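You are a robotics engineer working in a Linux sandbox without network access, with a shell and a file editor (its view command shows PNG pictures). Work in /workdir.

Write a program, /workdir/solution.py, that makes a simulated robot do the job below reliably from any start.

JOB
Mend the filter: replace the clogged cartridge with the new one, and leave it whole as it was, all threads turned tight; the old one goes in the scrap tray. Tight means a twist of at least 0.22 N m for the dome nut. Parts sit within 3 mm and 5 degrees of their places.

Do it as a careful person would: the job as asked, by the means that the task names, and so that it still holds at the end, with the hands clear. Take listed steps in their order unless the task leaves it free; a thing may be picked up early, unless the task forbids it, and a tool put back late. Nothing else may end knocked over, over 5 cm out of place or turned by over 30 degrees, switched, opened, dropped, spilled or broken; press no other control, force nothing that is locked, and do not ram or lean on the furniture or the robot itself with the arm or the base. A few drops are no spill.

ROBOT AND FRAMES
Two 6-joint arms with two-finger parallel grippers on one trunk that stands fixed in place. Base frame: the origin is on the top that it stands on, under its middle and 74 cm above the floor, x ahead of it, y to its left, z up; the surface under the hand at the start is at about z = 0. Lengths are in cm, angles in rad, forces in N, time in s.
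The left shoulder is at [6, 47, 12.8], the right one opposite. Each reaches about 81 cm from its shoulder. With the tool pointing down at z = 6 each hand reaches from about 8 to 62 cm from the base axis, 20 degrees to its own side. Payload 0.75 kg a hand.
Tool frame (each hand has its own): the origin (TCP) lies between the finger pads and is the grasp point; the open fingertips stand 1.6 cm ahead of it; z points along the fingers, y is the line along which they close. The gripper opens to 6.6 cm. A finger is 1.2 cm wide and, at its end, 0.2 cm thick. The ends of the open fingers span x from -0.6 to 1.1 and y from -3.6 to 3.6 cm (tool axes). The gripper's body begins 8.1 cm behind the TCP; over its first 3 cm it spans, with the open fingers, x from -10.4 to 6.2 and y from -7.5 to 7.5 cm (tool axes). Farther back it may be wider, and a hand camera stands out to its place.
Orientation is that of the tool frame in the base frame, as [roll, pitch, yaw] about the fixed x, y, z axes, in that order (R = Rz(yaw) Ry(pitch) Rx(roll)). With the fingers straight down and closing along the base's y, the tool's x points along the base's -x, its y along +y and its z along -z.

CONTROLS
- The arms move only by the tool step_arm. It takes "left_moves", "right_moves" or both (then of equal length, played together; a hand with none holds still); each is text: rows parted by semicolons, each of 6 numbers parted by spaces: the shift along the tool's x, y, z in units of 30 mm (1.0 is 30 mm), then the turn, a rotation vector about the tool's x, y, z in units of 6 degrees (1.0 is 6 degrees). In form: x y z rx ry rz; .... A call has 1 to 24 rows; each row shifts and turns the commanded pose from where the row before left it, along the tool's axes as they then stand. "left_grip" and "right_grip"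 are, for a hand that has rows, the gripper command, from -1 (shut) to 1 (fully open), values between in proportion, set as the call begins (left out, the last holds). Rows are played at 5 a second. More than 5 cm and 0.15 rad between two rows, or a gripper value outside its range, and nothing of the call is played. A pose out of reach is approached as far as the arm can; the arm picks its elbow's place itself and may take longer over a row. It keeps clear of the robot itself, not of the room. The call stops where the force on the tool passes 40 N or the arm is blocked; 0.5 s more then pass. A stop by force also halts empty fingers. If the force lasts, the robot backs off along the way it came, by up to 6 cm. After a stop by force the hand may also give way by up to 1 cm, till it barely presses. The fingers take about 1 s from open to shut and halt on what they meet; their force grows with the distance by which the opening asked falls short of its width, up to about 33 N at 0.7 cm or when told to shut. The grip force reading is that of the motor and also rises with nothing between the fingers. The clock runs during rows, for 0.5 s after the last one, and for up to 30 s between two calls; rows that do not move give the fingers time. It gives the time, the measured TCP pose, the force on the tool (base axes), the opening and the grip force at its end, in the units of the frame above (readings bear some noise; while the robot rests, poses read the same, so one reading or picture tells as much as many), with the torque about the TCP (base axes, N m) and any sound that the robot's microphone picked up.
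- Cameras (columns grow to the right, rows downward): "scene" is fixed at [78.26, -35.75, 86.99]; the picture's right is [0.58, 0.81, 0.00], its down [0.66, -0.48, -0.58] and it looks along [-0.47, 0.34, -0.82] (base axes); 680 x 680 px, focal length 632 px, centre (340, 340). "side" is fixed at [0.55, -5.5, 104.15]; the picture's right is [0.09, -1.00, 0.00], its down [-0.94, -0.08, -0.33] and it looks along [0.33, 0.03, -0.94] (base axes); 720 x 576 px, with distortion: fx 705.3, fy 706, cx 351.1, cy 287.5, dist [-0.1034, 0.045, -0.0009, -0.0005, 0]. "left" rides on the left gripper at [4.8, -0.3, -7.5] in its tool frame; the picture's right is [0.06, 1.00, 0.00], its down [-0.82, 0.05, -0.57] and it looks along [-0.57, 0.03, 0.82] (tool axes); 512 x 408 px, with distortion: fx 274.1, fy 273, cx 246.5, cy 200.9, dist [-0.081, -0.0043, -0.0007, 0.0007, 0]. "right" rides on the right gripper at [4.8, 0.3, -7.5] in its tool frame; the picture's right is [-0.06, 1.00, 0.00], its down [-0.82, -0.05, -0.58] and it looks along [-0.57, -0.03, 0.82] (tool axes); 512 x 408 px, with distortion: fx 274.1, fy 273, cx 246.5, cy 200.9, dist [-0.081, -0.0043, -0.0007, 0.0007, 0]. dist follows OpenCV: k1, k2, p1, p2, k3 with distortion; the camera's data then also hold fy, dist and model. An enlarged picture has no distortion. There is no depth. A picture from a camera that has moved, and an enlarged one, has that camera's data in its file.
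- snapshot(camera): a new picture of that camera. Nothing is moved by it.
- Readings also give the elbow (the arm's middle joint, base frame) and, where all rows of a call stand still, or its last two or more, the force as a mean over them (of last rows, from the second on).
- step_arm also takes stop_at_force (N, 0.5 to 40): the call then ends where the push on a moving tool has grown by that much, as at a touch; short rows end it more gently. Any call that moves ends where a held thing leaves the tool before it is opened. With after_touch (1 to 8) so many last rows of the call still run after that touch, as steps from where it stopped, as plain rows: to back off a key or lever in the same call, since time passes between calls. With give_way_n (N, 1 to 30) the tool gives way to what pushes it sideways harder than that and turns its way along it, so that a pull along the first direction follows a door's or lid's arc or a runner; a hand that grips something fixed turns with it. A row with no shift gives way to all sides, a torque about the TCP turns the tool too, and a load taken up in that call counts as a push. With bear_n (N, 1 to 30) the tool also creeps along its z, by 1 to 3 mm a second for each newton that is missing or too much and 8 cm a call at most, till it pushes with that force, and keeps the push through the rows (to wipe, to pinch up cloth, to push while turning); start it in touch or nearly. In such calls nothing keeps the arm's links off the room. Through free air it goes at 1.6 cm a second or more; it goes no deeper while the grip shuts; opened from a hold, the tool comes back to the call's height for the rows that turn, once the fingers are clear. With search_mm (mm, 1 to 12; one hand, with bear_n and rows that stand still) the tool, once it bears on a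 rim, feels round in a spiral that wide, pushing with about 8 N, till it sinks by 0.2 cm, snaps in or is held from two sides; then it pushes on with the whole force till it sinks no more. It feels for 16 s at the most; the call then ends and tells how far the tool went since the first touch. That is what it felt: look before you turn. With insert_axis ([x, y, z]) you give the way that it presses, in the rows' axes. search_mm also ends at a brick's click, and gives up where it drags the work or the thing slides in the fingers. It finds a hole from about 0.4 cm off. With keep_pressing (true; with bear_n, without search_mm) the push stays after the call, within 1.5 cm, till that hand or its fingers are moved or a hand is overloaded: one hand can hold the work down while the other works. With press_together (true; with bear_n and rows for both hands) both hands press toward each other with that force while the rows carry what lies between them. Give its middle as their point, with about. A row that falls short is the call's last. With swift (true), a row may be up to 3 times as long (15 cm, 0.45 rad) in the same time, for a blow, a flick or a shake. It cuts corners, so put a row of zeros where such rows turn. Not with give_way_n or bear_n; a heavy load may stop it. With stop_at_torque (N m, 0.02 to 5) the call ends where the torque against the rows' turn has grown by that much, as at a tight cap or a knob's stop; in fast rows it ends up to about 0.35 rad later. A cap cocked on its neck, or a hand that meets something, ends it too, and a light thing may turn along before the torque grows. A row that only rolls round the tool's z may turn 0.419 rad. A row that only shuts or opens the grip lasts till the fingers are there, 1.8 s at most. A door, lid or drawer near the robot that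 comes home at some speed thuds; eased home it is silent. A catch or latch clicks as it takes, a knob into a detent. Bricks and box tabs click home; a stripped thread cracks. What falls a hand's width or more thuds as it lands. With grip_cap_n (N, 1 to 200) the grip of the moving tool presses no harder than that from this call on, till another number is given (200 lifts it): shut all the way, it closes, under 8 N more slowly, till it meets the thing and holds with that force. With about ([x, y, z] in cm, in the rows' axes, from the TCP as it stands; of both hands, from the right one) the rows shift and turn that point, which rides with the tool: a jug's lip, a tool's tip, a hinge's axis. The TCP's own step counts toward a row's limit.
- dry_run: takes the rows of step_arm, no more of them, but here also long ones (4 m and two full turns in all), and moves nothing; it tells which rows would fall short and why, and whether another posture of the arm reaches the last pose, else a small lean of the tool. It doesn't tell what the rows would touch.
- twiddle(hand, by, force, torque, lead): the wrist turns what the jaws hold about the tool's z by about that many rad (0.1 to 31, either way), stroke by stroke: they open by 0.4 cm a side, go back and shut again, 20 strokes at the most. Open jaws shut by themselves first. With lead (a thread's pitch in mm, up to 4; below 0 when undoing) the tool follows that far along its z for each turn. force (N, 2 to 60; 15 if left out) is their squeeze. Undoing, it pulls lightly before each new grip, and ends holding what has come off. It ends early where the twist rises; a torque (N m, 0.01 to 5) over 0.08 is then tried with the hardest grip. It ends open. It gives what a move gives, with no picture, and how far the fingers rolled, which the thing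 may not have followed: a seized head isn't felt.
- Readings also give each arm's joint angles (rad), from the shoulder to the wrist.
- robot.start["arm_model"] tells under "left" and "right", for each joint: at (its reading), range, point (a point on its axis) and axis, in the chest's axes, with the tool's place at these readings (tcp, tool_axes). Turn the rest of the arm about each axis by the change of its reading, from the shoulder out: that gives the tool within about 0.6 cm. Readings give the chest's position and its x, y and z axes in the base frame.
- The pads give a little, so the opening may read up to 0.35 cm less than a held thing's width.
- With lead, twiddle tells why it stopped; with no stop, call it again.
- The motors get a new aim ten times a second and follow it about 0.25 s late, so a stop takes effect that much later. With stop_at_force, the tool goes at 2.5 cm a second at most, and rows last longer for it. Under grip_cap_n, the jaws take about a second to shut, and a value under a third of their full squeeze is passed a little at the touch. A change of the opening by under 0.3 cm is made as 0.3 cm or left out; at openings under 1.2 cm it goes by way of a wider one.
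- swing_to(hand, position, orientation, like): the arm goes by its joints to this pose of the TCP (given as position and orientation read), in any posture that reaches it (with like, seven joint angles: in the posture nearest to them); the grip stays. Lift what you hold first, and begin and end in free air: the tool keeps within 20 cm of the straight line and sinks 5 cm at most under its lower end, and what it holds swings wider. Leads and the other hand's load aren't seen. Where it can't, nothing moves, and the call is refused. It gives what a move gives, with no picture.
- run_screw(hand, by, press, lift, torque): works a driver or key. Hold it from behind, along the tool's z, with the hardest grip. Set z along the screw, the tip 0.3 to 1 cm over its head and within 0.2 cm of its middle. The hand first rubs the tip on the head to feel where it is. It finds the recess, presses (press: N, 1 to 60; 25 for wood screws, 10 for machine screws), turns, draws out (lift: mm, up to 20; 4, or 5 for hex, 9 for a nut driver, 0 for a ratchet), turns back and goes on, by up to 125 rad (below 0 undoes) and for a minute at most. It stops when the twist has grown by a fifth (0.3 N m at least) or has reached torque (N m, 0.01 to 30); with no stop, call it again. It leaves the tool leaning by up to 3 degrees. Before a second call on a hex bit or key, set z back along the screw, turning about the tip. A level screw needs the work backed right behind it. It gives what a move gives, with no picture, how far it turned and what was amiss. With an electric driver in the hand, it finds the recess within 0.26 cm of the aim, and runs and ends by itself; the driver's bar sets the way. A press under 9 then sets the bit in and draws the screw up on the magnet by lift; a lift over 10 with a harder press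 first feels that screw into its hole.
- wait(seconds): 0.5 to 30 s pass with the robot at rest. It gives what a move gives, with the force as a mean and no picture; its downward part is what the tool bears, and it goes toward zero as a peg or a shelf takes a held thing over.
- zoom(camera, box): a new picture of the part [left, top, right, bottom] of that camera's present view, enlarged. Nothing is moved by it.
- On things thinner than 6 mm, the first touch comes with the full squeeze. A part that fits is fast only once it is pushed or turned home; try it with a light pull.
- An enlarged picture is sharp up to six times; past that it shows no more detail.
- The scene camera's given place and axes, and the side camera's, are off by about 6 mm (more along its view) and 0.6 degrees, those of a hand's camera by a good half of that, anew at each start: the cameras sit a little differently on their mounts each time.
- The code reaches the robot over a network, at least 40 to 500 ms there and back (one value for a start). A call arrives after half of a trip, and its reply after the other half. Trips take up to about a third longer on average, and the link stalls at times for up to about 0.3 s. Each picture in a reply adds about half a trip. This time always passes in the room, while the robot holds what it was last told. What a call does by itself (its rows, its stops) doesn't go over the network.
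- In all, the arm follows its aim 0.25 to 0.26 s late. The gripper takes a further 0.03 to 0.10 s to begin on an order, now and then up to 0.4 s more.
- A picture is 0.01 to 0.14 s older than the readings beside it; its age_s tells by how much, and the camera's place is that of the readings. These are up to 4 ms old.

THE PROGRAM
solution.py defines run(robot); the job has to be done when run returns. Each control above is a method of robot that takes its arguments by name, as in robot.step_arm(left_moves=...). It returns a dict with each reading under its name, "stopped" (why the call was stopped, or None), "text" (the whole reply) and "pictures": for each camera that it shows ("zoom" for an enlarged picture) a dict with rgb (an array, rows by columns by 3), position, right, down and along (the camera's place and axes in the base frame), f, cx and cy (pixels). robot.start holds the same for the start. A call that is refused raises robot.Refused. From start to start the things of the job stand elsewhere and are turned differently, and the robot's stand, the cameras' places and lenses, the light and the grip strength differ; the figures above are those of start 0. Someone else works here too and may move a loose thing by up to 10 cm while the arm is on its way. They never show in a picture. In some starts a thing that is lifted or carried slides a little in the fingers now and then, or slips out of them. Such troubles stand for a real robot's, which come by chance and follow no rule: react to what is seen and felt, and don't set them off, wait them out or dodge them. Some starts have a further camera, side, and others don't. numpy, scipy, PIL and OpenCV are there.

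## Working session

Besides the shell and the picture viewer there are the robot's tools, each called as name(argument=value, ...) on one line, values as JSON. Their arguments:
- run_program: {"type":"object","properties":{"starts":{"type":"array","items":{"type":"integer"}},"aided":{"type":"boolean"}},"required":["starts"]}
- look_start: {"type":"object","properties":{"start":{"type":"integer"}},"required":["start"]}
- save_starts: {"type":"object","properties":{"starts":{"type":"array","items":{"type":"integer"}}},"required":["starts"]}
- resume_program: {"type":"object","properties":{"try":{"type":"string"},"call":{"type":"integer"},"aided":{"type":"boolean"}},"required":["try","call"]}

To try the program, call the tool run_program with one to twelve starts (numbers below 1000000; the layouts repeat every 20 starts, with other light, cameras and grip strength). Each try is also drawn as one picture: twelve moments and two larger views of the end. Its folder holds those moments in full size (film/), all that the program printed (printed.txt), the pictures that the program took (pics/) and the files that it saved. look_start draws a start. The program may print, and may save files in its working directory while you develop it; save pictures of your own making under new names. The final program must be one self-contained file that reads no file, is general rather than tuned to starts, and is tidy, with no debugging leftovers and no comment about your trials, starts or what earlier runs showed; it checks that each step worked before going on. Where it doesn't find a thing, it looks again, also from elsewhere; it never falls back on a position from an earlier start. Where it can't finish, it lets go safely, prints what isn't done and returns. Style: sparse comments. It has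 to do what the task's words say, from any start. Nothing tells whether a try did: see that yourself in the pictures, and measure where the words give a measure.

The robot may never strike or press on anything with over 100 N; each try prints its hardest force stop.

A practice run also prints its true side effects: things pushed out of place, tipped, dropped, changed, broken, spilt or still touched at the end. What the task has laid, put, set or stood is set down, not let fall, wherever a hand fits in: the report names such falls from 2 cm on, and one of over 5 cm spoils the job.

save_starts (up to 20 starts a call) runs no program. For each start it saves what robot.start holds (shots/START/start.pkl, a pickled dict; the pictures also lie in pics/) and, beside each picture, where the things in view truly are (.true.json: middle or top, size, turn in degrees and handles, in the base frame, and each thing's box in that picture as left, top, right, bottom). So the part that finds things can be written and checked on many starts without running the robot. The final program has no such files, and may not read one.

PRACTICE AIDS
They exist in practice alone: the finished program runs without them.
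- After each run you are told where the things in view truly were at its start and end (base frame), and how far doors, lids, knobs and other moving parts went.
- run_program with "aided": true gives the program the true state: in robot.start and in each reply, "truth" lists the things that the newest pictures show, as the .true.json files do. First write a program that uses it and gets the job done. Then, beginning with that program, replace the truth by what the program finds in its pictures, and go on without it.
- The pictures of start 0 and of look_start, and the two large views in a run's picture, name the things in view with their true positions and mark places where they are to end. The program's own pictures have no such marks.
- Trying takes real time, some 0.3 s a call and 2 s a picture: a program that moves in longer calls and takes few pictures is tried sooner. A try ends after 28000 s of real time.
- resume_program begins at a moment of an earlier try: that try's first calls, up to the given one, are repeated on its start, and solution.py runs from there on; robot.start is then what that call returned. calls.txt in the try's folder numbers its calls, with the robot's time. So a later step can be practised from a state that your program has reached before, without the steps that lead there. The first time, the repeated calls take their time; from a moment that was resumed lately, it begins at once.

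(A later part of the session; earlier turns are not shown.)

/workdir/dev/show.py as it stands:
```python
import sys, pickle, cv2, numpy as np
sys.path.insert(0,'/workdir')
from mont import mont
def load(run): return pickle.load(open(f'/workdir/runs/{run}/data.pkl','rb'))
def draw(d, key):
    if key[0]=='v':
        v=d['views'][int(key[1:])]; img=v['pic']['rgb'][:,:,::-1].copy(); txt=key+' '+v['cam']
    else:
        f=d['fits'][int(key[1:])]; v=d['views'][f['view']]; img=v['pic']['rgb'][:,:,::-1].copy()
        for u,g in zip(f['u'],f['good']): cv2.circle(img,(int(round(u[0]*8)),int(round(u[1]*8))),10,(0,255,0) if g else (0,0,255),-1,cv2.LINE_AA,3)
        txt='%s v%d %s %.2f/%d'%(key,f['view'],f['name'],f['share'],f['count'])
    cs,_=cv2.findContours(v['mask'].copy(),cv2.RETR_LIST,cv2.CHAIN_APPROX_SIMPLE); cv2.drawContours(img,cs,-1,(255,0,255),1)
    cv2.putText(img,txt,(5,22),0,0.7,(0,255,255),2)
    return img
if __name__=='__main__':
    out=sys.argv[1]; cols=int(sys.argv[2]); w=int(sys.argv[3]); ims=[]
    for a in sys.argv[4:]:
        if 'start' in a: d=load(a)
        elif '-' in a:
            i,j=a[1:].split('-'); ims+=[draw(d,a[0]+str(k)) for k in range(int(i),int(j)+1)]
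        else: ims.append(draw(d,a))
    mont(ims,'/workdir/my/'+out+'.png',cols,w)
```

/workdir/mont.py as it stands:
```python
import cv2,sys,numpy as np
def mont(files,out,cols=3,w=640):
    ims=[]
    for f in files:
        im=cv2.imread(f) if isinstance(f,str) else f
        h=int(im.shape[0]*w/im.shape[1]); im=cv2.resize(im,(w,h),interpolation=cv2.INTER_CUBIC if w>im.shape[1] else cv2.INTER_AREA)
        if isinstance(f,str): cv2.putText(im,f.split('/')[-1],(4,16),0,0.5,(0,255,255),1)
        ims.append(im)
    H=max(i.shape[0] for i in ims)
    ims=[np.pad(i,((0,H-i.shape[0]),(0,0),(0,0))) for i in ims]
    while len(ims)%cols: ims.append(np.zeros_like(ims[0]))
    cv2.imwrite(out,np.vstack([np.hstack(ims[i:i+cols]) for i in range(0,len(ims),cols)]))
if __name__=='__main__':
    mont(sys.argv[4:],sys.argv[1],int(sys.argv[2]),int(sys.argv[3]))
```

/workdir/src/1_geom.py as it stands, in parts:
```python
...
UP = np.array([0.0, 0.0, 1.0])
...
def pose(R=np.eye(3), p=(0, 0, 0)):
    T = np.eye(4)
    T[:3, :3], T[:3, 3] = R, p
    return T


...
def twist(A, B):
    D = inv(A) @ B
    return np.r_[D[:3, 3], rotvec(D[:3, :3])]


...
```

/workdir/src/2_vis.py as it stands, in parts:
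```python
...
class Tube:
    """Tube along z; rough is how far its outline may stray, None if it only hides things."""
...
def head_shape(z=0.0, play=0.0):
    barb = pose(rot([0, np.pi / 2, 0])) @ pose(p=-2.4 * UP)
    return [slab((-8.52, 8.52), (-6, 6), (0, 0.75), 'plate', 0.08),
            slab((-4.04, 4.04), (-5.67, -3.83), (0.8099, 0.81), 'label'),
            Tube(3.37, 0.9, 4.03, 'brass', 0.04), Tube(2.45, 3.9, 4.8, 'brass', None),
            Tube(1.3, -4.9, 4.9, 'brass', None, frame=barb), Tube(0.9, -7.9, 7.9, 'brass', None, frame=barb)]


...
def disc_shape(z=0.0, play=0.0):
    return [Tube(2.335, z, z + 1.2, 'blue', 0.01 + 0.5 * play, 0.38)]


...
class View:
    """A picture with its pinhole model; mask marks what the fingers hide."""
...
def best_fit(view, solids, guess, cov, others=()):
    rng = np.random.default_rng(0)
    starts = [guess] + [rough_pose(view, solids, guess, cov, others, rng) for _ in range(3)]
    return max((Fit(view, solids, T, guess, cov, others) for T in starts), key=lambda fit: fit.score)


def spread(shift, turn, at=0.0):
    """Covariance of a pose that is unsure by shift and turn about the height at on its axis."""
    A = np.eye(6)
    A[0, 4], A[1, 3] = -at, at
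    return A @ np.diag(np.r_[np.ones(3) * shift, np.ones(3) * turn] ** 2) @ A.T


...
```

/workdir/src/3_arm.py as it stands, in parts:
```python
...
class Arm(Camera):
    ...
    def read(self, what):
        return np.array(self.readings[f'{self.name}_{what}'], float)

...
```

```bash
cd /workdir && cat > dev/o4.py <<'EOF'
import sys,glob,pickle,time
exec(open('/workdir/src/1_geom.py').read()); exec(open('/workdir/src/2_vis.py').read())
np.set_printoptions(precision=2,suppress=True,linewidth=200)
cases=[('018_start16',9+2*k,15.21-0.0907*k) for k in (0,2,4)]+[('014_start37',6,14.7),('014_start37',9,14.97),('013_start3',6,14.7),('013_start17',6,14.7)]
D={r:pickle.load(open(f'/workdir/runs/{r}/data.pkl','rb')) for r in {c[0] for c in cases}}
for r,z0,z1,h in ((1.63,0.4,1.47,0.31),(1.65,0.4,1.5,0.31),(1.66,0.4,1.5,0.315),(1.66,0.35,1.5,0.315),(1.68,0.4,1.5,0.32)):
    out=[]
    for run,i,z in cases:
        d=D[run]; f=d['fits'][i]; v=d['views'][f['view']]; view=View(v['pic']); view.mask=v['mask']
        H=f['state']['filter head'][1]; G=H@pose(p=z*UP)
        S=[Tube(r,z0,z1,'nut',0.05,h),Tube(0.32,0,0.41,'bore',None)]
        fit=best_fit(view,S,G,spread(0.3,0.001),[(head_shape()+disc_shape(12.8),H)])
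        out.append(np.r_[twist(G,fit.T)[:3],fit.share])
    print(r,z0,z1,h,np.mean(out,0),np.array(out)[:,2])
EOF
python3 dev/o4.py; python3 dev/show.py a1 3 640 018_start16 f8 f9 f4 017_start16 f0 f2 f20
```

```text
1.63 0.4 1.47 0.31 [-0.01  0.03  0.11  0.97] [0.11 0.14 0.18 0.05 0.02 0.18 0.07]
1.65 0.4 1.5 0.31 [0.01 0.   0.01 0.97] [ 0.01  0.04  0.08 -0.05 -0.08  0.08 -0.03]
1.66 0.4 1.5 0.315 [ 0.03 -0.02 -0.05  0.97] [-0.05 -0.01  0.02 -0.1  -0.14  0.02 -0.07]
1.66 0.35 1.5 0.315 [ 0.03 -0.02 -0.05  0.96] [-0.05 -0.02  0.02 -0.11 -0.15  0.02 -0.09]
1.68 0.4 1.5 0.32 [ 0.05 -0.05 -0.14  0.97] [-0.14 -0.11 -0.07 -0.19 -0.22 -0.07 -0.15]
```

View /workdir/my/a1.png

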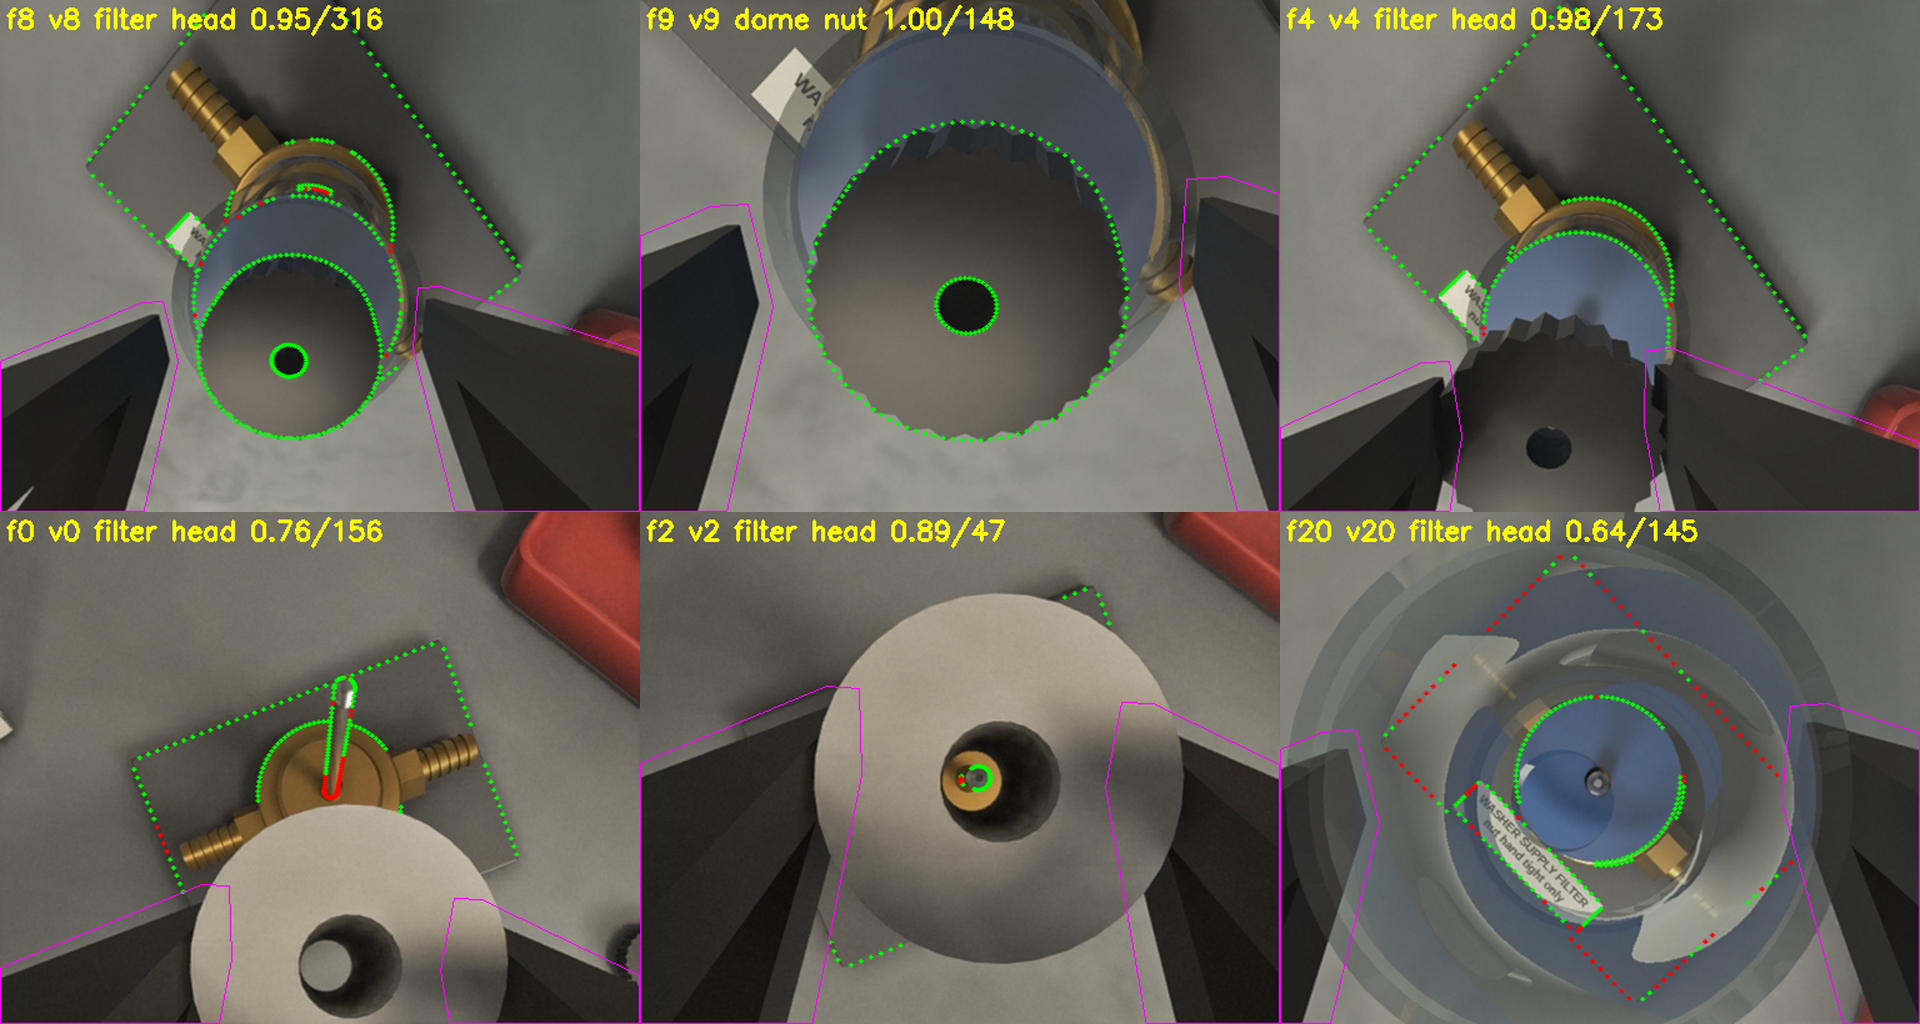

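```bash
cd /workdir; wc -l src/*.py dev/*.py; cat src/1_geom.py src/2_vis.py
```

```text
  119 src/1_geom.py
  379 src/2_vis.py
  220 src/3_arm.py
  155 src/4_job.py
  186 src/5_work.py
   18 dev/dbg.py
   12 dev/e1.py
   14 dev/e2.py
   18 dev/e3.py
   27 dev/e4.py
   41 dev/e5.py
   38 dev/e6.py
   22 dev/e7.py
   76 dev/hook.py
   96 dev/kin.py
    6 dev/mv.py
   16 dev/o1.py
   13 dev/o2.py
   10 dev/o3.py
   14 dev/o4.py
   22 dev/show.py
   14 dev/t1.py
   11 dev/t2.py
   12 dev/t3.py
    8 dev/t4.py
   22 dev/t5.py
   17 dev/t6.py
  288 dev/vis.py
   42 dev/vis0.py
 1916 total
"""Replace the filter's cartridge: take off nut, dome and disc, swap the cartridge, and build it up again.

Known outlines are fitted to the pictures. One Kalman filter holds where the things stand and how far the
arms' readings and the cameras' mounts are off, so each look also calibrates the arm that took it.
"""
import cv2
import numpy as np
from scipy.spatial import ConvexHull
from scipy.spatial.transform import Rotation


class Setback(Exception):
    """A step did not come off."""


# ---------------------------------------------------------------- poses and kinematics (cm, rad)

UP = np.array([0.0, 0.0, 1.0])
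UPPER_ARM, FOREARM, WRIST = 30.59, 30.0, 19.97
REACH = 59.9
SHOULDER = {'left': np.array([6.0, 47.0, 12.8]), 'right': np.array([6.0, -47.0, 12.8])}
JOINT_SIGN = {'left': np.array([-1, 1, 1, -1, 1, -1]), 'right': np.ones(6)}
FLANGE = np.array([[0, 0, 1.0], [0, 1, 0], [-1, 0, 0]])


def rot(v):
    return Rotation.from_rotvec(v).as_matrix()


def rotvec(R):
    return Rotation.from_matrix(R).as_rotvec()


def norm(v):
    return np.linalg.norm(v, axis=-1)


def unit(v):
    return v / (norm(v)[..., None] + 1e-12)


def pose(R=np.eye(3), p=(0, 0, 0)):
    T = np.eye(4)
    T[:3, :3], T[:3, 3] = R, p
    return T


def inv(T):
    return pose(T[:3, :3].T, -T[:3, :3].T @ T[:3, 3])


def apply(T, X):
    return X @ T[:3, :3].T + T[:3, 3]


def raised(T, by):
    return pose(p=by * UP) @ T


def twisted(T, x):
    """T shifted by x[:3] and turned by x[3:] in its own axes."""
    return T @ pose(rot(x[3:]), x[:3])


def twist(A, B):
    D = inv(A) @ B
    return np.r_[D[:3, 3], rotvec(D[:3, :3])]


def swing(a, b):
    """The least rotation that takes direction a to b."""
    return rot(unit(np.cross(a, b)) * np.arccos(np.clip(a @ b, -1, 1)))


def bearing(v):
    return np.arctan2(v[1], v[0])


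def heading(angle):
    return np.array([np.cos(angle), np.sin(angle), 0.0])


def pointing(towards, lean, roll=0.0):
    """Fingers down, leaning out towards a bearing; at roll 0 the hand camera is on the near side."""
    return rot(towards * UP) @ rot([0, -lean, 0]) @ np.diag([-1.0, 1, -1]) @ rot(roll * UP)


def forward(side, q):
    waist = rot(q[0] * UP)
    elbow = SHOULDER[side] + UPPER_ARM * (waist @ rot([0, q[1] - 1.3751, 0]))[:, 0]
    fore = waist @ rot([0, q[1] + q[2] - np.pi / 2, 0])
    hand = fore @ Rotation.from_euler('XYX', q[3:]).as_matrix()
    return pose(hand @ FLANGE, elbow + FOREARM * fore[:, 0] + WRIST * hand[:, 0])


def stretch(side, T):
    return T[:3, 3] - WRIST * T[:3, 2] - SHOULDER[side]


def inverse(side, T):
    d = stretch(side, T)
    bend = np.arccos(np.clip((d @ d - UPPER_ARM ** 2 - FOREARM ** 2) / (2 * UPPER_ARM * FOREARM), -0.97, 0.985))
    rise = np.arcsin(d[2] / norm(d)) + np.arctan2(FOREARM * np.sin(bend), UPPER_ARM + FOREARM * np.cos(bend))
    shoulder, elbow = 1.3751 - rise, np.pi / 2 - 1.3751 + bend
    fore = rot(bearing(d) * UP) @ rot([0, bend - rise, 0])
    wrist = Rotation.from_matrix(fore.T @ T[:3, :3] @ FLANGE.T).as_euler('XYX')
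    return np.r_[bearing(d), shoulder, elbow, wrist]


def within_reach(side, T):
    """T, leaning out as far as it takes for the wrist to get there."""
    lean = rot(0.005 * unit(np.cross(T[:3, 3] - SHOULDER[side], UP)))
    for _ in range(200):
        if norm(stretch(side, T)) <= REACH:
            return T
        T = pose(lean @ T[:3, :3], T[:3, 3])
    raise Setback('it is out of reach')


# ---------------------------------------------------------------- shapes

COLOUR = dict(table=(110, 110, 110), plate=(80, 80, 80), label=(195, 190, 182), brass=(140, 105, 45),
              blue=(50, 80, 135), nut=(52, 52, 52), white=(190, 188, 185), tan=(140, 108, 76), paper=(110, 106, 98),
              dirt=(70, 52, 42), bore=(18, 18, 18), steel=(105, 105, 108), red=(140, 40, 35), finger=(36, 36, 36))
MATERIAL = {name: i for i, name in enumerate(COLOUR)}
PALETTE = np.array(list(COLOUR.values()), float)


def segment(a, b, n):
    a, b = np.asarray(a, float), np.asarray(b, float)
    return a + (np.arange(n)[:, None] + 1) / (n + 1) * (b - a), np.tile(unit(b - a), (n, 1))


def circle(r, z, n):
    a = np.arange(n) * 2 * np.pi / n
    return np.c_[r * np.cos(a), r * np.sin(a), np.full(n, z)], np.c_[-np.sin(a), np.cos(a), np.zeros(n)]


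class Tube:
    """Tube along z; rough is how far its outline may stray, None if it only hides things."""
    clear = False

    def __init__(self, r, z0, z1, material, rough=0.01, bore=0.0, lining='bore', frame=np.eye(4)):
        self.r, self.z0, self.z1, self.rough, self.bore, self.frame = r, z0, z1, rough, bore, frame
        self.material, self.lining = MATERIAL[material], MATERIAL[lining]

    def hit(self, eye, d):
        eye, d = apply(self.frame, eye), d @ self.frame[:3, :3].T
        a, b = d[:, 0] ** 2 + d[:, 1] ** 2 + 1e-12, d[:, :2] @ eye[:2]

        def span(r):
            root = b * b - a * (eye[:2] @ eye[:2] - r * r)
            half = np.where(root > 0, np.sqrt(abs(root)) / a, -1e6)
            return -b / a - half, -b / a + half
        ends = (np.array([[self.z0], [self.z1]]) - eye[2]) / (d[:, 2] + 1e-12)
        near, far = span(self.r)
        near, far = np.maximum(near, ends.min(0)), np.minimum(far, ends.max(0))
        enter, leave = span(self.bore)
        inside = (enter < near) & (near < leave)
        t = np.where(inside, leave, near)
        return np.where((t < far) & (t > 0), t, np.inf), np.where(inside, self.lining, self.material)

    def edges(self, eye):
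        out = [circle(r, z, 97 if r > 1 else 41) for r in (self.r, self.bore) if r for z in (self.z0, self.z1)]
        return out + self.flanks(eye)

    def flanks(self, eye):
        if norm(eye[:2]) < 1.02 * self.r:
            return []
        feet = [self.r * heading(bearing(eye) + s * np.arccos(self.r / norm(eye[:2]))) for s in (-1, 1)]
        return [segment(p + self.z0 * UP, p + self.z1 * UP, int(2 + 2.5 * (self.z1 - self.z0))) for p in feet]


class Band(Tube):
    """Tube that shows its colour only when seen from the side."""

    def hit(self, eye, d):
        t, material = super().hit(eye, d)
        return np.where((eye[:2] + np.minimum(t, 1e3)[:, None] * d[:, :2]) @ eye[:2] > 2 * self.r ** 2, t, np.inf), material


class Rim:
    """Round edge of something clear, which hides nothing."""
    clear = True

    def __init__(self, r, z, rough):
        self.r, self.z, self.rough = r, z, rough

    def edges(self, eye):
        return [circle(self.r, self.z, 97 if self.r > 1 else 41)]


class Hull:
    """Convex solid; pairs are the corners between which its telling edges run."""
    clear = False

    def __init__(self, corners, pairs, material, rough=0.01):
        self.corners, self.pairs, self.material, self.rough = np.array(corners), pairs, MATERIAL[material], rough
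        self.planes = ConvexHull(self.corners).equations

    def hit(self, eye, d):
        rate = d @ self.planes[:, :3].T + 1e-12
        t = -(self.planes[:, :3] @ eye + self.planes[:, 3]) / rate
        near, far = np.where(rate < 0, t, -np.inf).max(1), np.where(rate > 0, t, np.inf).min(1)
        return np.where((near < far) & (near > 0), near, np.inf), np.full(len(d), self.material)

    def edges(self, eye):
        return [segment(a, b, int(7 + 1.6 * norm(b - a))) for a, b in self.corners[np.array(self.pairs)]]


def slab(xs, ys, zs, material, rough=0.01):
    return Hull([[x, y, z] for x in xs for y in ys for z in zs], ((1, 3), (3, 7), (7, 5), (5, 1)), material, rough)


def head_shape(z=0.0, play=0.0):
    barb = pose(rot([0, np.pi / 2, 0])) @ pose(p=-2.4 * UP)
    return [slab((-8.52, 8.52), (-6, 6), (0, 0.75), 'plate', 0.08),
            slab((-4.04, 4.04), (-5.67, -3.83), (0.8099, 0.81), 'label'),
            Tube(3.37, 0.9, 4.03, 'brass', 0.04), Tube(2.45, 3.9, 4.8, 'brass', None),
            Tube(1.3, -4.9, 4.9, 'brass', None, frame=barb), Tube(0.9, -7.9, 7.9, 'brass', None, frame=barb)]


def cartridge_shape(cap, pleats):
    return lambda z=0.0, play=0.0: [Tube(1.89, z, z + 0.6, cap, 0.01 + play, 0.6),
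                                    Tube(1.83, z + 0.6, z + 7.4, pleats, 0.06 + play, 0.6),
                                    Tube(1.89, z + 7.4, z + 8, cap, 0.01 + 2 * play, 0.6)]


def disc_shape(z=0.0, play=0.0):
    return [Tube(2.335, z, z + 1.2, 'blue', 0.01 + 0.5 * play, 0.38)]


def dome_shape(z=0.0, play=0.0):
    rims = [Rim(2.78, z + 10.3, 0.02), Rim(2.33, z + 10.7, 0.04), Rim(0.5, z + 10.35, 0.02), Rim(2.54, z, 0.03)]
    return [Band(2.8, z, z + 0.9, 'blue', 0.02 + play, 2.7, 'blue')] + ([] if play else rims)


def nut_shape(z=0.0, play=0.0):
    return [Tube(1.63, z + 0.4, z + 1.47, 'nut', 0.05, 0.31), Tube(0.32, z, z + 0.41, 'bore', None)]


def tray_shape(z=0.0, play=0.0):
    return [slab((-7, 7), (-7, 7), (0, 0.39), 'red', None)]


def fingers_shape(opening):
    corners = np.array([[1.33, 1.7, -1.5], [0.8, 0.165, 1.6], [0.8, -0.01, 1.6], [-0.21, -0.01, 1.6],
                        [-1.33, 0.3, -1.5], [1.33, 0.3, -1.5], [-1.33, 1.7, -1.5], [-0.21, 0.165, 1.6]])
    return [Hull((corners + [0, opening / 2, 0]) * [1, s, 1], ((0, 1), (2, 3), (3, 4)), 'finger') for s in (-1, 1)]


FINGER_BOUNDS = np.array([[x, y, z] for z, xs, ys in ((1.75, (-0.35, 0.95), (-0.12, 0.3)),
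                                                      (-7.0, (-3.4, 2.2), (0.3, 4.2))) for x in xs for y in ys])
ROD = Tube(0.3, 4.8, 15.45, 'steel', 0.02)
ROD_TOP = 15.9


# ---------------------------------------------------------------- finding shapes in pictures

CELL = 0.25
GRID = np.stack(np.meshgrid(np.arange(-5, 70, CELL), np.arange(-62, 62, CELL), 0.0, indexing='ij'), -1)[:, :, 0]


class View:
    """A picture with its pinhole model; mask marks what the fingers hide."""

    def __init__(self, picture):
        rgb, self.f, self.c = picture['rgb'], picture['f'], np.array([picture['cx'], picture['cy']]) - 0.5
        self.size = np.array(rgb.shape[1::-1])
        self.img, self.blurs = cv2.GaussianBlur(rgb.astype(np.float32), (0, 0), 0.9), {}
        self.mask = np.zeros(rgb.shape[:2], np.uint8)
        axes = np.c_[picture['right'], picture['down'], picture['along']]
        self.place = pose(Rotation.from_matrix(axes).as_matrix(), picture['position'])

    def blurred(self, width):
        if width not in self.blurs:
            self.blurs[width] = cv2.GaussianBlur(self.img, (0, 0), width)
        return self.blurs[width]

    def pixel(self, X):
        return X[..., :2] / np.maximum(X[..., 2:], 0.5) * self.f + self.c

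    def ray(self, u):
        return np.concatenate([(u - self.c) / self.f, np.ones(u.shape[:-1] + (1,))], -1)

    def hide(self, X):
        cv2.fillConvexPoly(self.mask, cv2.convexHull(self.pixel(X).astype(np.int32)), 1)

    def shows(self, u):
        k = np.clip(u, 0, self.size - 1).astype(int)
        return np.all((u > 4) & (u < self.size - 5), -1) & (self.mask[k[..., 1], k[..., 0]] == 0)


def sample(img, u):
    u = u.astype(np.float32)
    return cv2.remap(img, u[..., 0], u[..., 1], cv2.INTER_LINEAR, borderMode=cv2.BORDER_REPLICATE)


def cast(view, scene, u):
    """Depth, material and solid first met behind each pixel; scene lists (solids, pose in the camera)."""
    d = view.ray(u)
    depth, material, who = np.full(len(u), 1e3), np.zeros(len(u), int), np.zeros(len(u), np.int64)
    for solids, T in scene:
        eye, local = inv(T)[:3, 3], d @ T[:3, :3]
        for s in solids:
            if not s.clear:
                t, m = s.hit(eye, local)
                k = t < depth
                depth[k], material[k], who[k] = t[k], m[k], id(s)
    return depth, material, who


class Outline:
    """Visible edge points of a body, each with the colour step to be expected across it."""

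    def __init__(self, view, solids, T, others):
        eye = inv(T)[:3, 3]
        parts = [(X, D, np.full(len(X), i)) for i, s in enumerate(solids) if s.rough for X, D in s.edges(eye)]
        X, D, owner = (np.concatenate(k) for k in zip(*parts))
        P = apply(T, X)
        u = view.pixel(P)
        along = unit(view.pixel(apply(T, X + 0.01 * D)) - u)
        n = np.c_[along[:, 1], -along[:, 0]]
        ok = view.shows(u) & (P[:, 2] > 2)
        X, owner, z, u, n = X[ok], owner[ok], P[ok, 2], u[ok], n[ok]
        probes = np.concatenate([u + k * n for k in (-0.05, 0.05, -2.5, 2.5, -9, 9)])
        depth, material, who = (a.reshape(6, -1) for a in cast(view, [(solids, T), *others], probes))
        ok = ((who[:2] == np.array([id(s) for s in solids])[owner]) & (abs(depth[:2] - z) < 0.3)).any(0)
        ok &= material[0] != material[1]
        clear = np.array([s.clear for s in solids])[owner]
        ok |= clear & (material[0] == material[1])
        ok &= (depth[:2].min(0) > z - 0.3) & (material[:2] == material[2:4]).all(0)
        ok &= (material[:2] == MATERIAL['label']).any(0) | (material[4:] != MATERIAL['label']).all(0)
        a, b = PALETTE[material[0, ok]], PALETTE[material[1, ok]]
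        grey_a, grey_b = a.mean(1, keepdims=True), b.mean(1, keepdims=True)
        hue = (a - grey_a) - (b - grey_b)
        tinted = norm(hue)[:, None] > 30
        shade = np.sign(grey_a - grey_b) * (abs(np.log(grey_a / grey_b)) > 0.5)
        self.step = tinted * unit(hue) * 1.2 + shade * np.where(tinted, 0.06, 1 / 3)
        self.either = np.select([clear[ok], tinted[:, 0], shade[:, 0] != 0], [1.5, 0, 0.35], 0.6)
        self.X, self.n, self.u, self.owner = X[ok], n[ok], u[ok], owner[ok]
        rough = np.array([s.rough or 0 for s in solids])[self.owner]
        rough[(material[:2, ok] == MATERIAL['nut']).any(0) & (material[:2, ok] == MATERIAL['bore']).any(0)] = 0.01
        self.sigma = np.hypot(0.5, rough * view.f / z[ok])
        self.crowd = np.bincount(self.owner, minlength=1)[self.owner]
        self.weight = np.where(self.step.any(1), 1, 0.5) / np.sqrt(self.crowd + 20)

    def response(self, g):
        """Strength of colour gradients g (points, trials, rgb) as evidence of each point's edge."""
        return np.maximum(np.einsum('nkc,nc->nk', g, self.step), self.either[:, None] * abs(g.mean(2)))

    def match(self, view, reach):
        """Offset in pixels from each point to the best edge across it, and that edge's strength."""
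        k = np.arange(-reach - 2, reach + 3)
        along = np.c_[-self.n[:, 1], self.n[:, 0]]
        grid = self.u[:, None] + k[:, None] * self.n[:, None]
        profile = sum(sample(view.img, grid + o * along[:, None]) for o in (-1.5, 0, 1.5)) / 3
        s = self.response((profile[:, :-2] - profile[:, 2:]) / 2)
        peaks = s[:, 1:-1] * ((s[:, 1:-1] >= s[:, :-2]) & (s[:, 1:-1] > s[:, 2:]))
        i, r = np.argmax(np.sqrt(np.maximum(peaks, 0)) * (1 - 0.45 * abs(k[2:-2]) / reach), 1), np.arange(len(s))
        a, b, c = s[r, i], s[r, i + 1], s[r, i + 2]
        return k[i + 2] + np.clip(0.5 * (a - c) / (a - 2 * b + c - 1e-9), -1, 1), peaks[r, i]

    def jacobian(self, view, T):
        P = apply(T, self.X)
        J = np.zeros((len(P), 2, 3))
        J[:, 0, 0], J[:, 1, 1], J[:, :, 2] = 1, 1, -P[:, :2] / P[:, 2:]
        J = J * (view.f / P[:, 2:])[:, :, None] @ T[:3, :3]
        return np.concatenate([J, np.cross(self.X[:, None], J)], 2)


def rough_pose(view, solids, guess, cov, others, rng):
    """Random search within cov for the pose whose outline lies best on the picture's edges."""
    T, prior, wide = guess, np.linalg.inv(cov), cov * 1.5
    for _ in range(7):
        line = Outline(view, solids, T, others)
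        if len(line.X) < 12:
            break
        J = line.jacobian(view, T)
        scatter = np.sqrt((J @ wide * J).sum() / len(J) / 2)
        if scatter < 2.5:
            break
        blur = int(np.clip(round(scatter / 3), 1, 8))
        img = view.blurred(blur)
        x = rng.standard_normal((700, 6)) @ np.linalg.cholesky(wide).T
        x[0] = 0
        u, gap = line.u[:, None] + (J @ x.T).transpose(0, 2, 1), blur * line.n[:, None]
        s = np.tanh(line.response(sample(img, u - gap) - sample(img, u + gap)) / 14)
        far = x + twist(guess, T)
        best = x[np.argsort(0.002 * (far @ prior * far).sum(1) - line.weight @ s / line.weight.sum())[:12]]
        apart = np.sqrt(((J @ (best - best[0]).T) ** 2).mean((0, 1)))
        T = twisted(T, best[apart < 3 * blur][:4].mean(0))
        seen = np.einsum('nia,ni->na', J, line.n)
        wide = np.linalg.inv(np.linalg.inv(wide) + seen.T @ seen / len(J) / (1.1 * blur) ** 2)
    return T


class Fit:
    """Pose T of a body in the camera, its information, and the share of the outline that bears it out."""

    def __init__(self, view, solids, T, guess, cov, others):
        prior = np.linalg.inv(cov)
        self.T, self.share, self.score, self.count, self.line = T, 0.0, -1.0, 0, None
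        for reach in (12, 9, 7, 5, 4, 3):
            line = Outline(view, solids, T, others)
            if len(line.X) < 12:
                return
            off, strength = line.match(view, int(reach + line.sigma.max()))
            J = np.einsum('nia,ni->na', line.jacobian(view, T), line.n)
            sigma = np.hypot(line.sigma, 0.4 * (reach - 3))
            trust = np.clip((strength - 0.6) / 2.5, 0, 1) / sigma ** 2 / (1 + line.crowd / 12)
            x, x0 = np.zeros(6), twist(guess, T)
            for _ in range(5):
                w = trust * np.maximum(1 - ((off - J @ x) / (0.8 + 3 * sigma)) ** 2, 0) ** 2
                self.info = J.T * w @ J
                x = np.linalg.solve(self.info + prior, J.T @ (w * off) - prior @ x0)
            T = twisted(T, x)
        self.good = (abs(off - J @ x) < 0.6 + 1.6 * line.sigma) & (strength > 1.0)
        self.T, self.line, self.share, self.count = T, line, self.good.mean(), int(self.good.sum())
        self.score = line.weight @ (self.good * np.tanh(strength / 3)) / (line.weight.sum() + 2)
        self.score -= 0.002 * (x + x0) @ prior @ (x + x0)


def best_fit(view, solids, guess, cov, others=()):
    rng = np.random.default_rng(0)
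    starts = [guess] + [rough_pose(view, solids, guess, cov, others, rng) for _ in range(3)]
    return max((Fit(view, solids, T, guess, cov, others) for T in starts), key=lambda fit: fit.score)


def spread(shift, turn, at=0.0):
    """Covariance of a pose that is unsure by shift and turn about the height at on its axis."""
    A = np.eye(6)
    A[0, 4], A[1, 3] = -at, at
    return A @ np.diag(np.r_[np.ones(3) * shift, np.ones(3) * turn] ** 2) @ A.T


def from_above(view, eye, img, z):
    """img as it lies on the level z, over GRID, and which cells of it the view shows."""
    P = apply(inv(eye), GRID + z * UP)
    u = view.pixel(P)
    return sample(img, u), view.shows(u) & (P[..., 2] > 2)


def tones(view, eye, z):
    """Log colour on the level z, relative to that of the table."""
    img, shown = from_above(view, eye, np.log(view.img + 8), z)
    middle = shown & (abs(GRID[..., 0] - 30) < 25) & (abs(GRID[..., 1]) < 40)
    return img - (np.median(img[middle], 0) if middle.any() else 0), shown


class Patch:
    """Level patch of one colour, for a first find: a bar of those half sizes, or a disc if it has no length."""

    def __init__(self, colour, z, width, length=0.0, hole=0.0, aside=0.0):
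        self.tone = np.log(np.add(COLOUR[colour], 8) / np.add(COLOUR['table'], 8))
        self.z, self.width, self.length, self.hole, self.aside = z, width, length, hole, aside

    def scores(self, view, eye, yaws):
        (img, shown), tone = tones(view, eye, self.z), self.tone
        if np.ptp(tone) > 0.3:
            img, tone = img - img.mean(2, keepdims=True), tone - tone.mean()
        amount = img @ unit(tone)
        likeness = np.clip((amount - norm(img - amount[..., None] * unit(tone))) / norm(tone) / 0.6, 0, 1)
        likeness = np.where(shown, likeness - 0.3, 0).astype(np.float32)
        return np.array([cv2.filter2D(likeness, -1, self.kernel(yaw)) for yaw in yaws[:None if self.length else 1]])

    def kernel(self, yaw):
        n = int((np.hypot(self.length, self.width + abs(self.aside)) + 1.5) / CELL)
        x, y = np.mgrid[-n:n + 1, -n:n + 1] * CELL
        a, b = x * np.cos(yaw) + y * np.sin(yaw), y * np.cos(yaw) - x * np.sin(yaw) - self.aside
        beyond = np.maximum(abs(a) - self.length, abs(b) - self.width) if self.length else np.hypot(a, b) - self.width
        core = np.hypot(a, b) < self.hole
        inside, around = (beyond < 0) & ~core, (beyond > 0.2) & (beyond < 1.2)
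        outside = around / around.sum() + core / (2 * core.sum() + 1e-9)
        return (inside / inside.sum() - outside / outside.sum()).astype(np.float32)


def likely_places(view, eye, patches):
    """The three poses on the table at which the patches stand out best, with their scores."""
    yaws = np.arange(24) * np.pi / 12
    scores = np.exp(sum(np.log(np.maximum(patch.scores(view, eye, yaws), 0.02)) for patch in patches) / len(patches))
    score, best = scores.max(0), scores.argmax(0)
    peaks = np.argwhere((score == cv2.dilate(score, np.ones((17, 17)))) & (score > 0.13))
    peaks = sorted(map(tuple, peaks), key=lambda k: -score[k])[:3]
    return [(score[k], pose(rot(yaws[best[k]] * UP), GRID[k])) for k in peaks]


def bare_table(view, eye):
    """The cells of GRID that lie within a wide, plain stretch of the table."""
    img, shown = tones(view, eye, 0)
    grey = img.mean(2).astype(np.float32)
    plain = cv2.morphologyEx(cv2.blur(grey, (2, 2)), cv2.MORPH_GRADIENT, np.ones((3, 3))) < 0.15
    plain &= shown & (norm(img - grey[..., None]) < 0.15) & (abs(grey) < 0.8)
    wide = cv2.getStructuringElement(cv2.MORPH_ELLIPSE, (27, 27))
    _, piece = cv2.connectedComponents(cv2.morphologyEx(plain.astype(np.uint8), cv2.MORPH_OPEN, wide, borderValue=0))
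    return (piece > 0) & (np.bincount(piece.ravel())[piece] * CELL ** 2 > 350)
```

```bash
cd /workdir; cat src/3_arm.py
```

```text
# ---------------------------------------------------------------- what is known of things, cameras and arms

class Estimate:
    """Joint Gaussian over blocks of unknowns, each filed under a key."""

    def __init__(self):
        self.x, self.P, self.slots = np.zeros(0), np.zeros((0, 0)), {}

    def __getitem__(self, key):
        return self.x[self.slots[key]]

    def loosen(self, key, cov, keep=1.0):
        if key not in self.slots:
            self.slots[key] = len(self.x) + np.arange(len(cov))
            self.x, self.P = np.pad(self.x, (0, len(cov))), np.pad(self.P, (0, len(cov)))
        k = self.slots[key]
        self.x[k] *= keep
        self.P[k] *= keep
        self.P[:, k] *= keep
        self.P[np.ix_(k, k)] += cov

    def slope(self, predict):
        T, J = predict(), np.zeros((6, len(self.x)))
        for i in range(len(self.x)):
            self.x[i] += 1e-5
            J[:, i] = twist(T, predict()) / 1e-5
            self.x[i] -= 1e-5
        return T, J

    def expect(self, predict):
        T, J = self.slope(predict)
        return T, J @ self.P @ J.T

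    def update(self, predict, fit):
        before = self.x.copy()
        for _ in range(2):
            T, J = self.slope(predict)
            gain = self.P @ J.T @ np.linalg.solve(np.eye(6) + fit.info @ J @ self.P @ J.T, fit.info)
            self.x = before + gain @ (twist(T, fit.T) + J @ (self.x - before))
        self.P -= gain @ J @ self.P
        self.P = (self.P + self.P.T) / 2


class Thing:
    """Its origin is the middle of its foot; base is what carries it: an arm, the head, or None for the table."""

    def __init__(self, known, name, shape, radius, height, patches, seat=0.0, hold=0.0):
        self.known, self.name, self.shape, self.radius, self.height = known, name, shape, radius, height
        self.patches, self.seat, self.hold = patches, seat, hold
        self.base, self.place = None, None

    def put(self, place, cov, base=None):
        self.place, self.base = place, base
        self.known.loosen(self, cov, keep=0.0)

    def local(self):
        return twisted(self.place, self.known[self])

    def pose(self):
        return self.base.pose() @ self.local() if self.base else self.local()

    def at(self, height=0.0):
        return apply(self.pose(), height * UP)

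    def found(self):
        return self.place is not None and (not isinstance(self.base, Thing) or self.base.found())

    def bounds(self, margin=0.0):
        rims = [circle(r + margin, z, 16)[0] for r, z in ((self.radius, 0), (min(self.radius, 3), self.height))]
        return apply(self.pose(), np.concatenate(rims))


class Camera:
    def __init__(self, robot, known, name):
        self.robot, self.known, self.name = robot, known, name
        self.lens = View((robot.start['pictures'].get(name) or robot.snapshot(camera=name)['pictures'][name]))
        self.mount = self.lens.place
        known.loosen((self, 'mount'), spread([0.6, 0.6, 1.2], 0.012))

    def eye(self):
        return twisted(self.mount, self.known[self, 'mount'])

    def picture(self, points):
        """An enlarged picture of the part of the view that holds these points."""
        size = self.lens.size
        u = np.clip(self.lens.pixel(apply(inv(self.eye()), points)), 0, size)
        half = size / 2 * np.clip((np.ptp(u, axis=0) / size).max(), 0.18, 1)
        centre = np.clip((u.min(0) + u.max(0)) / 2, half, size - half)
        reply = self.robot.zoom(camera=self.name, box=[int(v) for v in np.r_[centre - half, centre + half]])
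        return View(reply['pictures']['zoom'])


class Arm(Camera):
    SAG = np.array([0, -0.02, -0.005, 0, 0, 0])
    FRICTION = np.array([0.0015, 0.011, 0.003, 0.001, 0.0015, 0.002])
    TRIM = np.array([0.012, 0.025, 0.04, 0.03, 0.03, 0.03])
    DRIFT = spread(0.06, 0.003)

    def __init__(self, robot, known, name, readings):
        super().__init__(robot, known, name)
        self.readings = readings
        self.mount = inv(self.read_pose()) @ self.lens.place
        self.forget_aim()
        known.loosen((self, 'mount'), spread([0.28, 0.28, 0.55], 0.005), keep=0.0)
        known.loosen((self, 'joints'), np.diag([0.013, 0.013, 0.008, 0.035, 0.025, 0.028]) ** 2)
        known.loosen((self, 'stand'), np.diag([0.45, 0.35, 0.3]) ** 2)
        known.loosen((self, 'drift'), self.DRIFT)

    def forget_aim(self):
        self.goal, self.trim = self.joints(), np.zeros(6)
        self.sent = self.goal + self.SAG

    def read(self, what):
        return np.array(self.readings[f'{self.name}_{what}'], float)

    def joints(self):
        return np.delete(self.read('joint angles'), 2) * JOINT_SIGN[self.name]

    def read_pose(self):
        return pose(Rotation.from_euler('xyz', self.read('orientation')).as_matrix(), self.read('position'))

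    def model(self, q):
        """The true pose of the tool at these joint readings."""
        T, drift = forward(self.name, q + self.known[self, 'joints']), self.known[self, 'drift']
        return pose(rot(drift[3:]) @ T[:3, :3], T[:3, 3] + self.known[self, 'stand'] + drift[:3])

    def solve(self, T):
        drift = self.known[self, 'drift']
        T = pose(rot(-drift[3:]) @ T[:3, :3], T[:3, 3] - self.known[self, 'stand'] - drift[:3])
        return inverse(self.name, within_reach(self.name, T)) - self.known[self, 'joints']

    def pose(self):
        q = self.joints()
        return self.model(q) @ inv(forward(self.name, q)) @ self.read_pose()

    def eye(self):
        return self.pose() @ super().eye()

    def picture(self, points):
        view, half = super().picture(points), self.read('opening') / 2
        T = view.place @ inv(self.mount)
        self.readings[self.name + '_position'] = T[:3, 3]
        self.readings[self.name + '_orientation'] = Rotation.from_matrix(T[:3, :3]).as_euler('xyz')
        for s in (-1, 1):
            view.hide(apply(inv(super().eye()), (FINGER_BOUNDS + [0, half, 0]) * [1, s, 1]))
        return view

    def send(self, qs, **options):
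        """Play commanded joint angles as rows; tells why if the robot stops short."""
        keep = np.exp(-norm((qs[-1] - self.sent) * [3, 3, 2, 1, 1, 0.2]))
        self.known.loosen((self, 'drift'), (1 - keep ** 2) * self.DRIFT, keep)
        self.trim *= keep
        for first in range(0, len(qs), 24):
            poses = [forward(self.name, q) for q in [self.sent, *qs[first:first + 24]]]
            rows = [twist(a, b) / np.repeat([3, np.radians(6)], 3) for a, b in zip(poses, poses[1:])]
            options[self.name + '_moves'] = ';'.join(' '.join(f'{v:.5f}' for v in row) for row in rows)
            self.readings.update(self.robot.step_arm(**options))
            self.sent = qs[first:first + 24][-1]
            if self.readings['stopped']:
                self.forget_aim()
                return self.readings['stopped']

    def follow(self, path):
        """Lead each joint by its friction along the path, and ease off at the end so that it doesn't creep on."""
        aims, lead, qs = [], np.zeros(6), [self.sent]
        for q in path:
            lead, self.goal = np.clip(lead + (q - self.goal) / 0.003, -1, 1), q
            aims.append(q + self.FRICTION * lead)
        for aim in np.array(aims + [aims[-1], self.goal]) + self.SAG + self.trim:
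            last, step = qs[-1], twist(forward(self.name, qs[-1]), forward(self.name, aim))
            n = int(max(norm(step[:3]) / 4.5, norm(step[3:]) / 0.14)) + 1
            qs += [last + (aim - last) * (k + 1) / n for k in range(n)]
        why = self.send(qs[1:])
        if why:
            raise Setback(f'the {self.name} arm was stopped: {why}')

    def move(self, T, pace=3.0):
        """Along a straight line, by at most about pace cm a row, easing in and out."""
        q0, q1 = self.goal, self.solve(T)
        A, B = self.model(q0), self.model(q1)
        turn = twist(A, B)[3:]
        wide = max(norm(turn), abs(q1[5] - q0[5]) - 1) > 0.5
        n = int(1.5 * max(norm(B[:3, 3] - A[:3, 3]) / pace, (abs(q1 - q0).max() if wide else norm(turn)) / 0.19)) + 1
        path = []
        for s in (1 - np.cos(np.pi * np.arange(1, n) / n)) / 2:
            R = self.model(q0 + s * (q1 - q0))[:3, :3] if wide else A[:3, :3] @ rot(s * turn)
            path.append(self.solve(pose(R, A[:3, 3] + s * (B[:3, 3] - A[:3, 3]))))
        self.follow(path + [q1])

    def miss(self, T):
        """How far the tool is from T, in cm, with height counted half and a degree as a millimetre."""
        T, now = self.model(self.solve(T)), self.pose()
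        return max(norm((T[:3, 3] - now[:3, 3]) * [1, 1, 0.5]), 5.7 * norm(twist(now, T)[3:5]))

    def settle(self, T, within=0.1, pace=1.0):
        """Move to T, then work off what is left, sparing the shoulder, which sticks most."""
        if self.miss(T) > within:
            self.move(T, pace)
        for k in range(9):
            if self.miss(T) <= within * (1 + k / 25):
                break
            goal, G, weight = self.goal, self.model(self.goal), np.repeat([1, 10], 3)
            J = np.array([twist(G, self.model(goal + dq)) * weight for dq in 1e-4 * np.eye(6)]).T / 1e-4
            fix = np.linalg.solve(J.T @ J + np.diag([1, 25, 2, 1, 1, 1]), J.T @ (twist(self.pose(), G) * weight))
            self.goal, self.trim = goal - fix, np.clip(self.trim + 0.6 * fix, -self.TRIM, self.TRIM)
            self.follow([goal])

    def grip(self, opening, force=200):
        options = {self.name + '_grip': float(np.clip(opening / 3.3 - 1, -1, 1)), 'grip_cap_n': force}
        self.send([self.sent], **options)
        return float(self.read('opening'))

    def roll(self, to, pace=0.4, **options):
        """Turn the last joint alone."""
        by = (to - self.goal[5]) * np.eye(6)[5]
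        n = int(abs(by[5]) / pace - 1e-6) + 1
        self.goal = self.goal + by
        return self.send([self.sent + by * (k + 1) / n for k in range(n)], **options)
```

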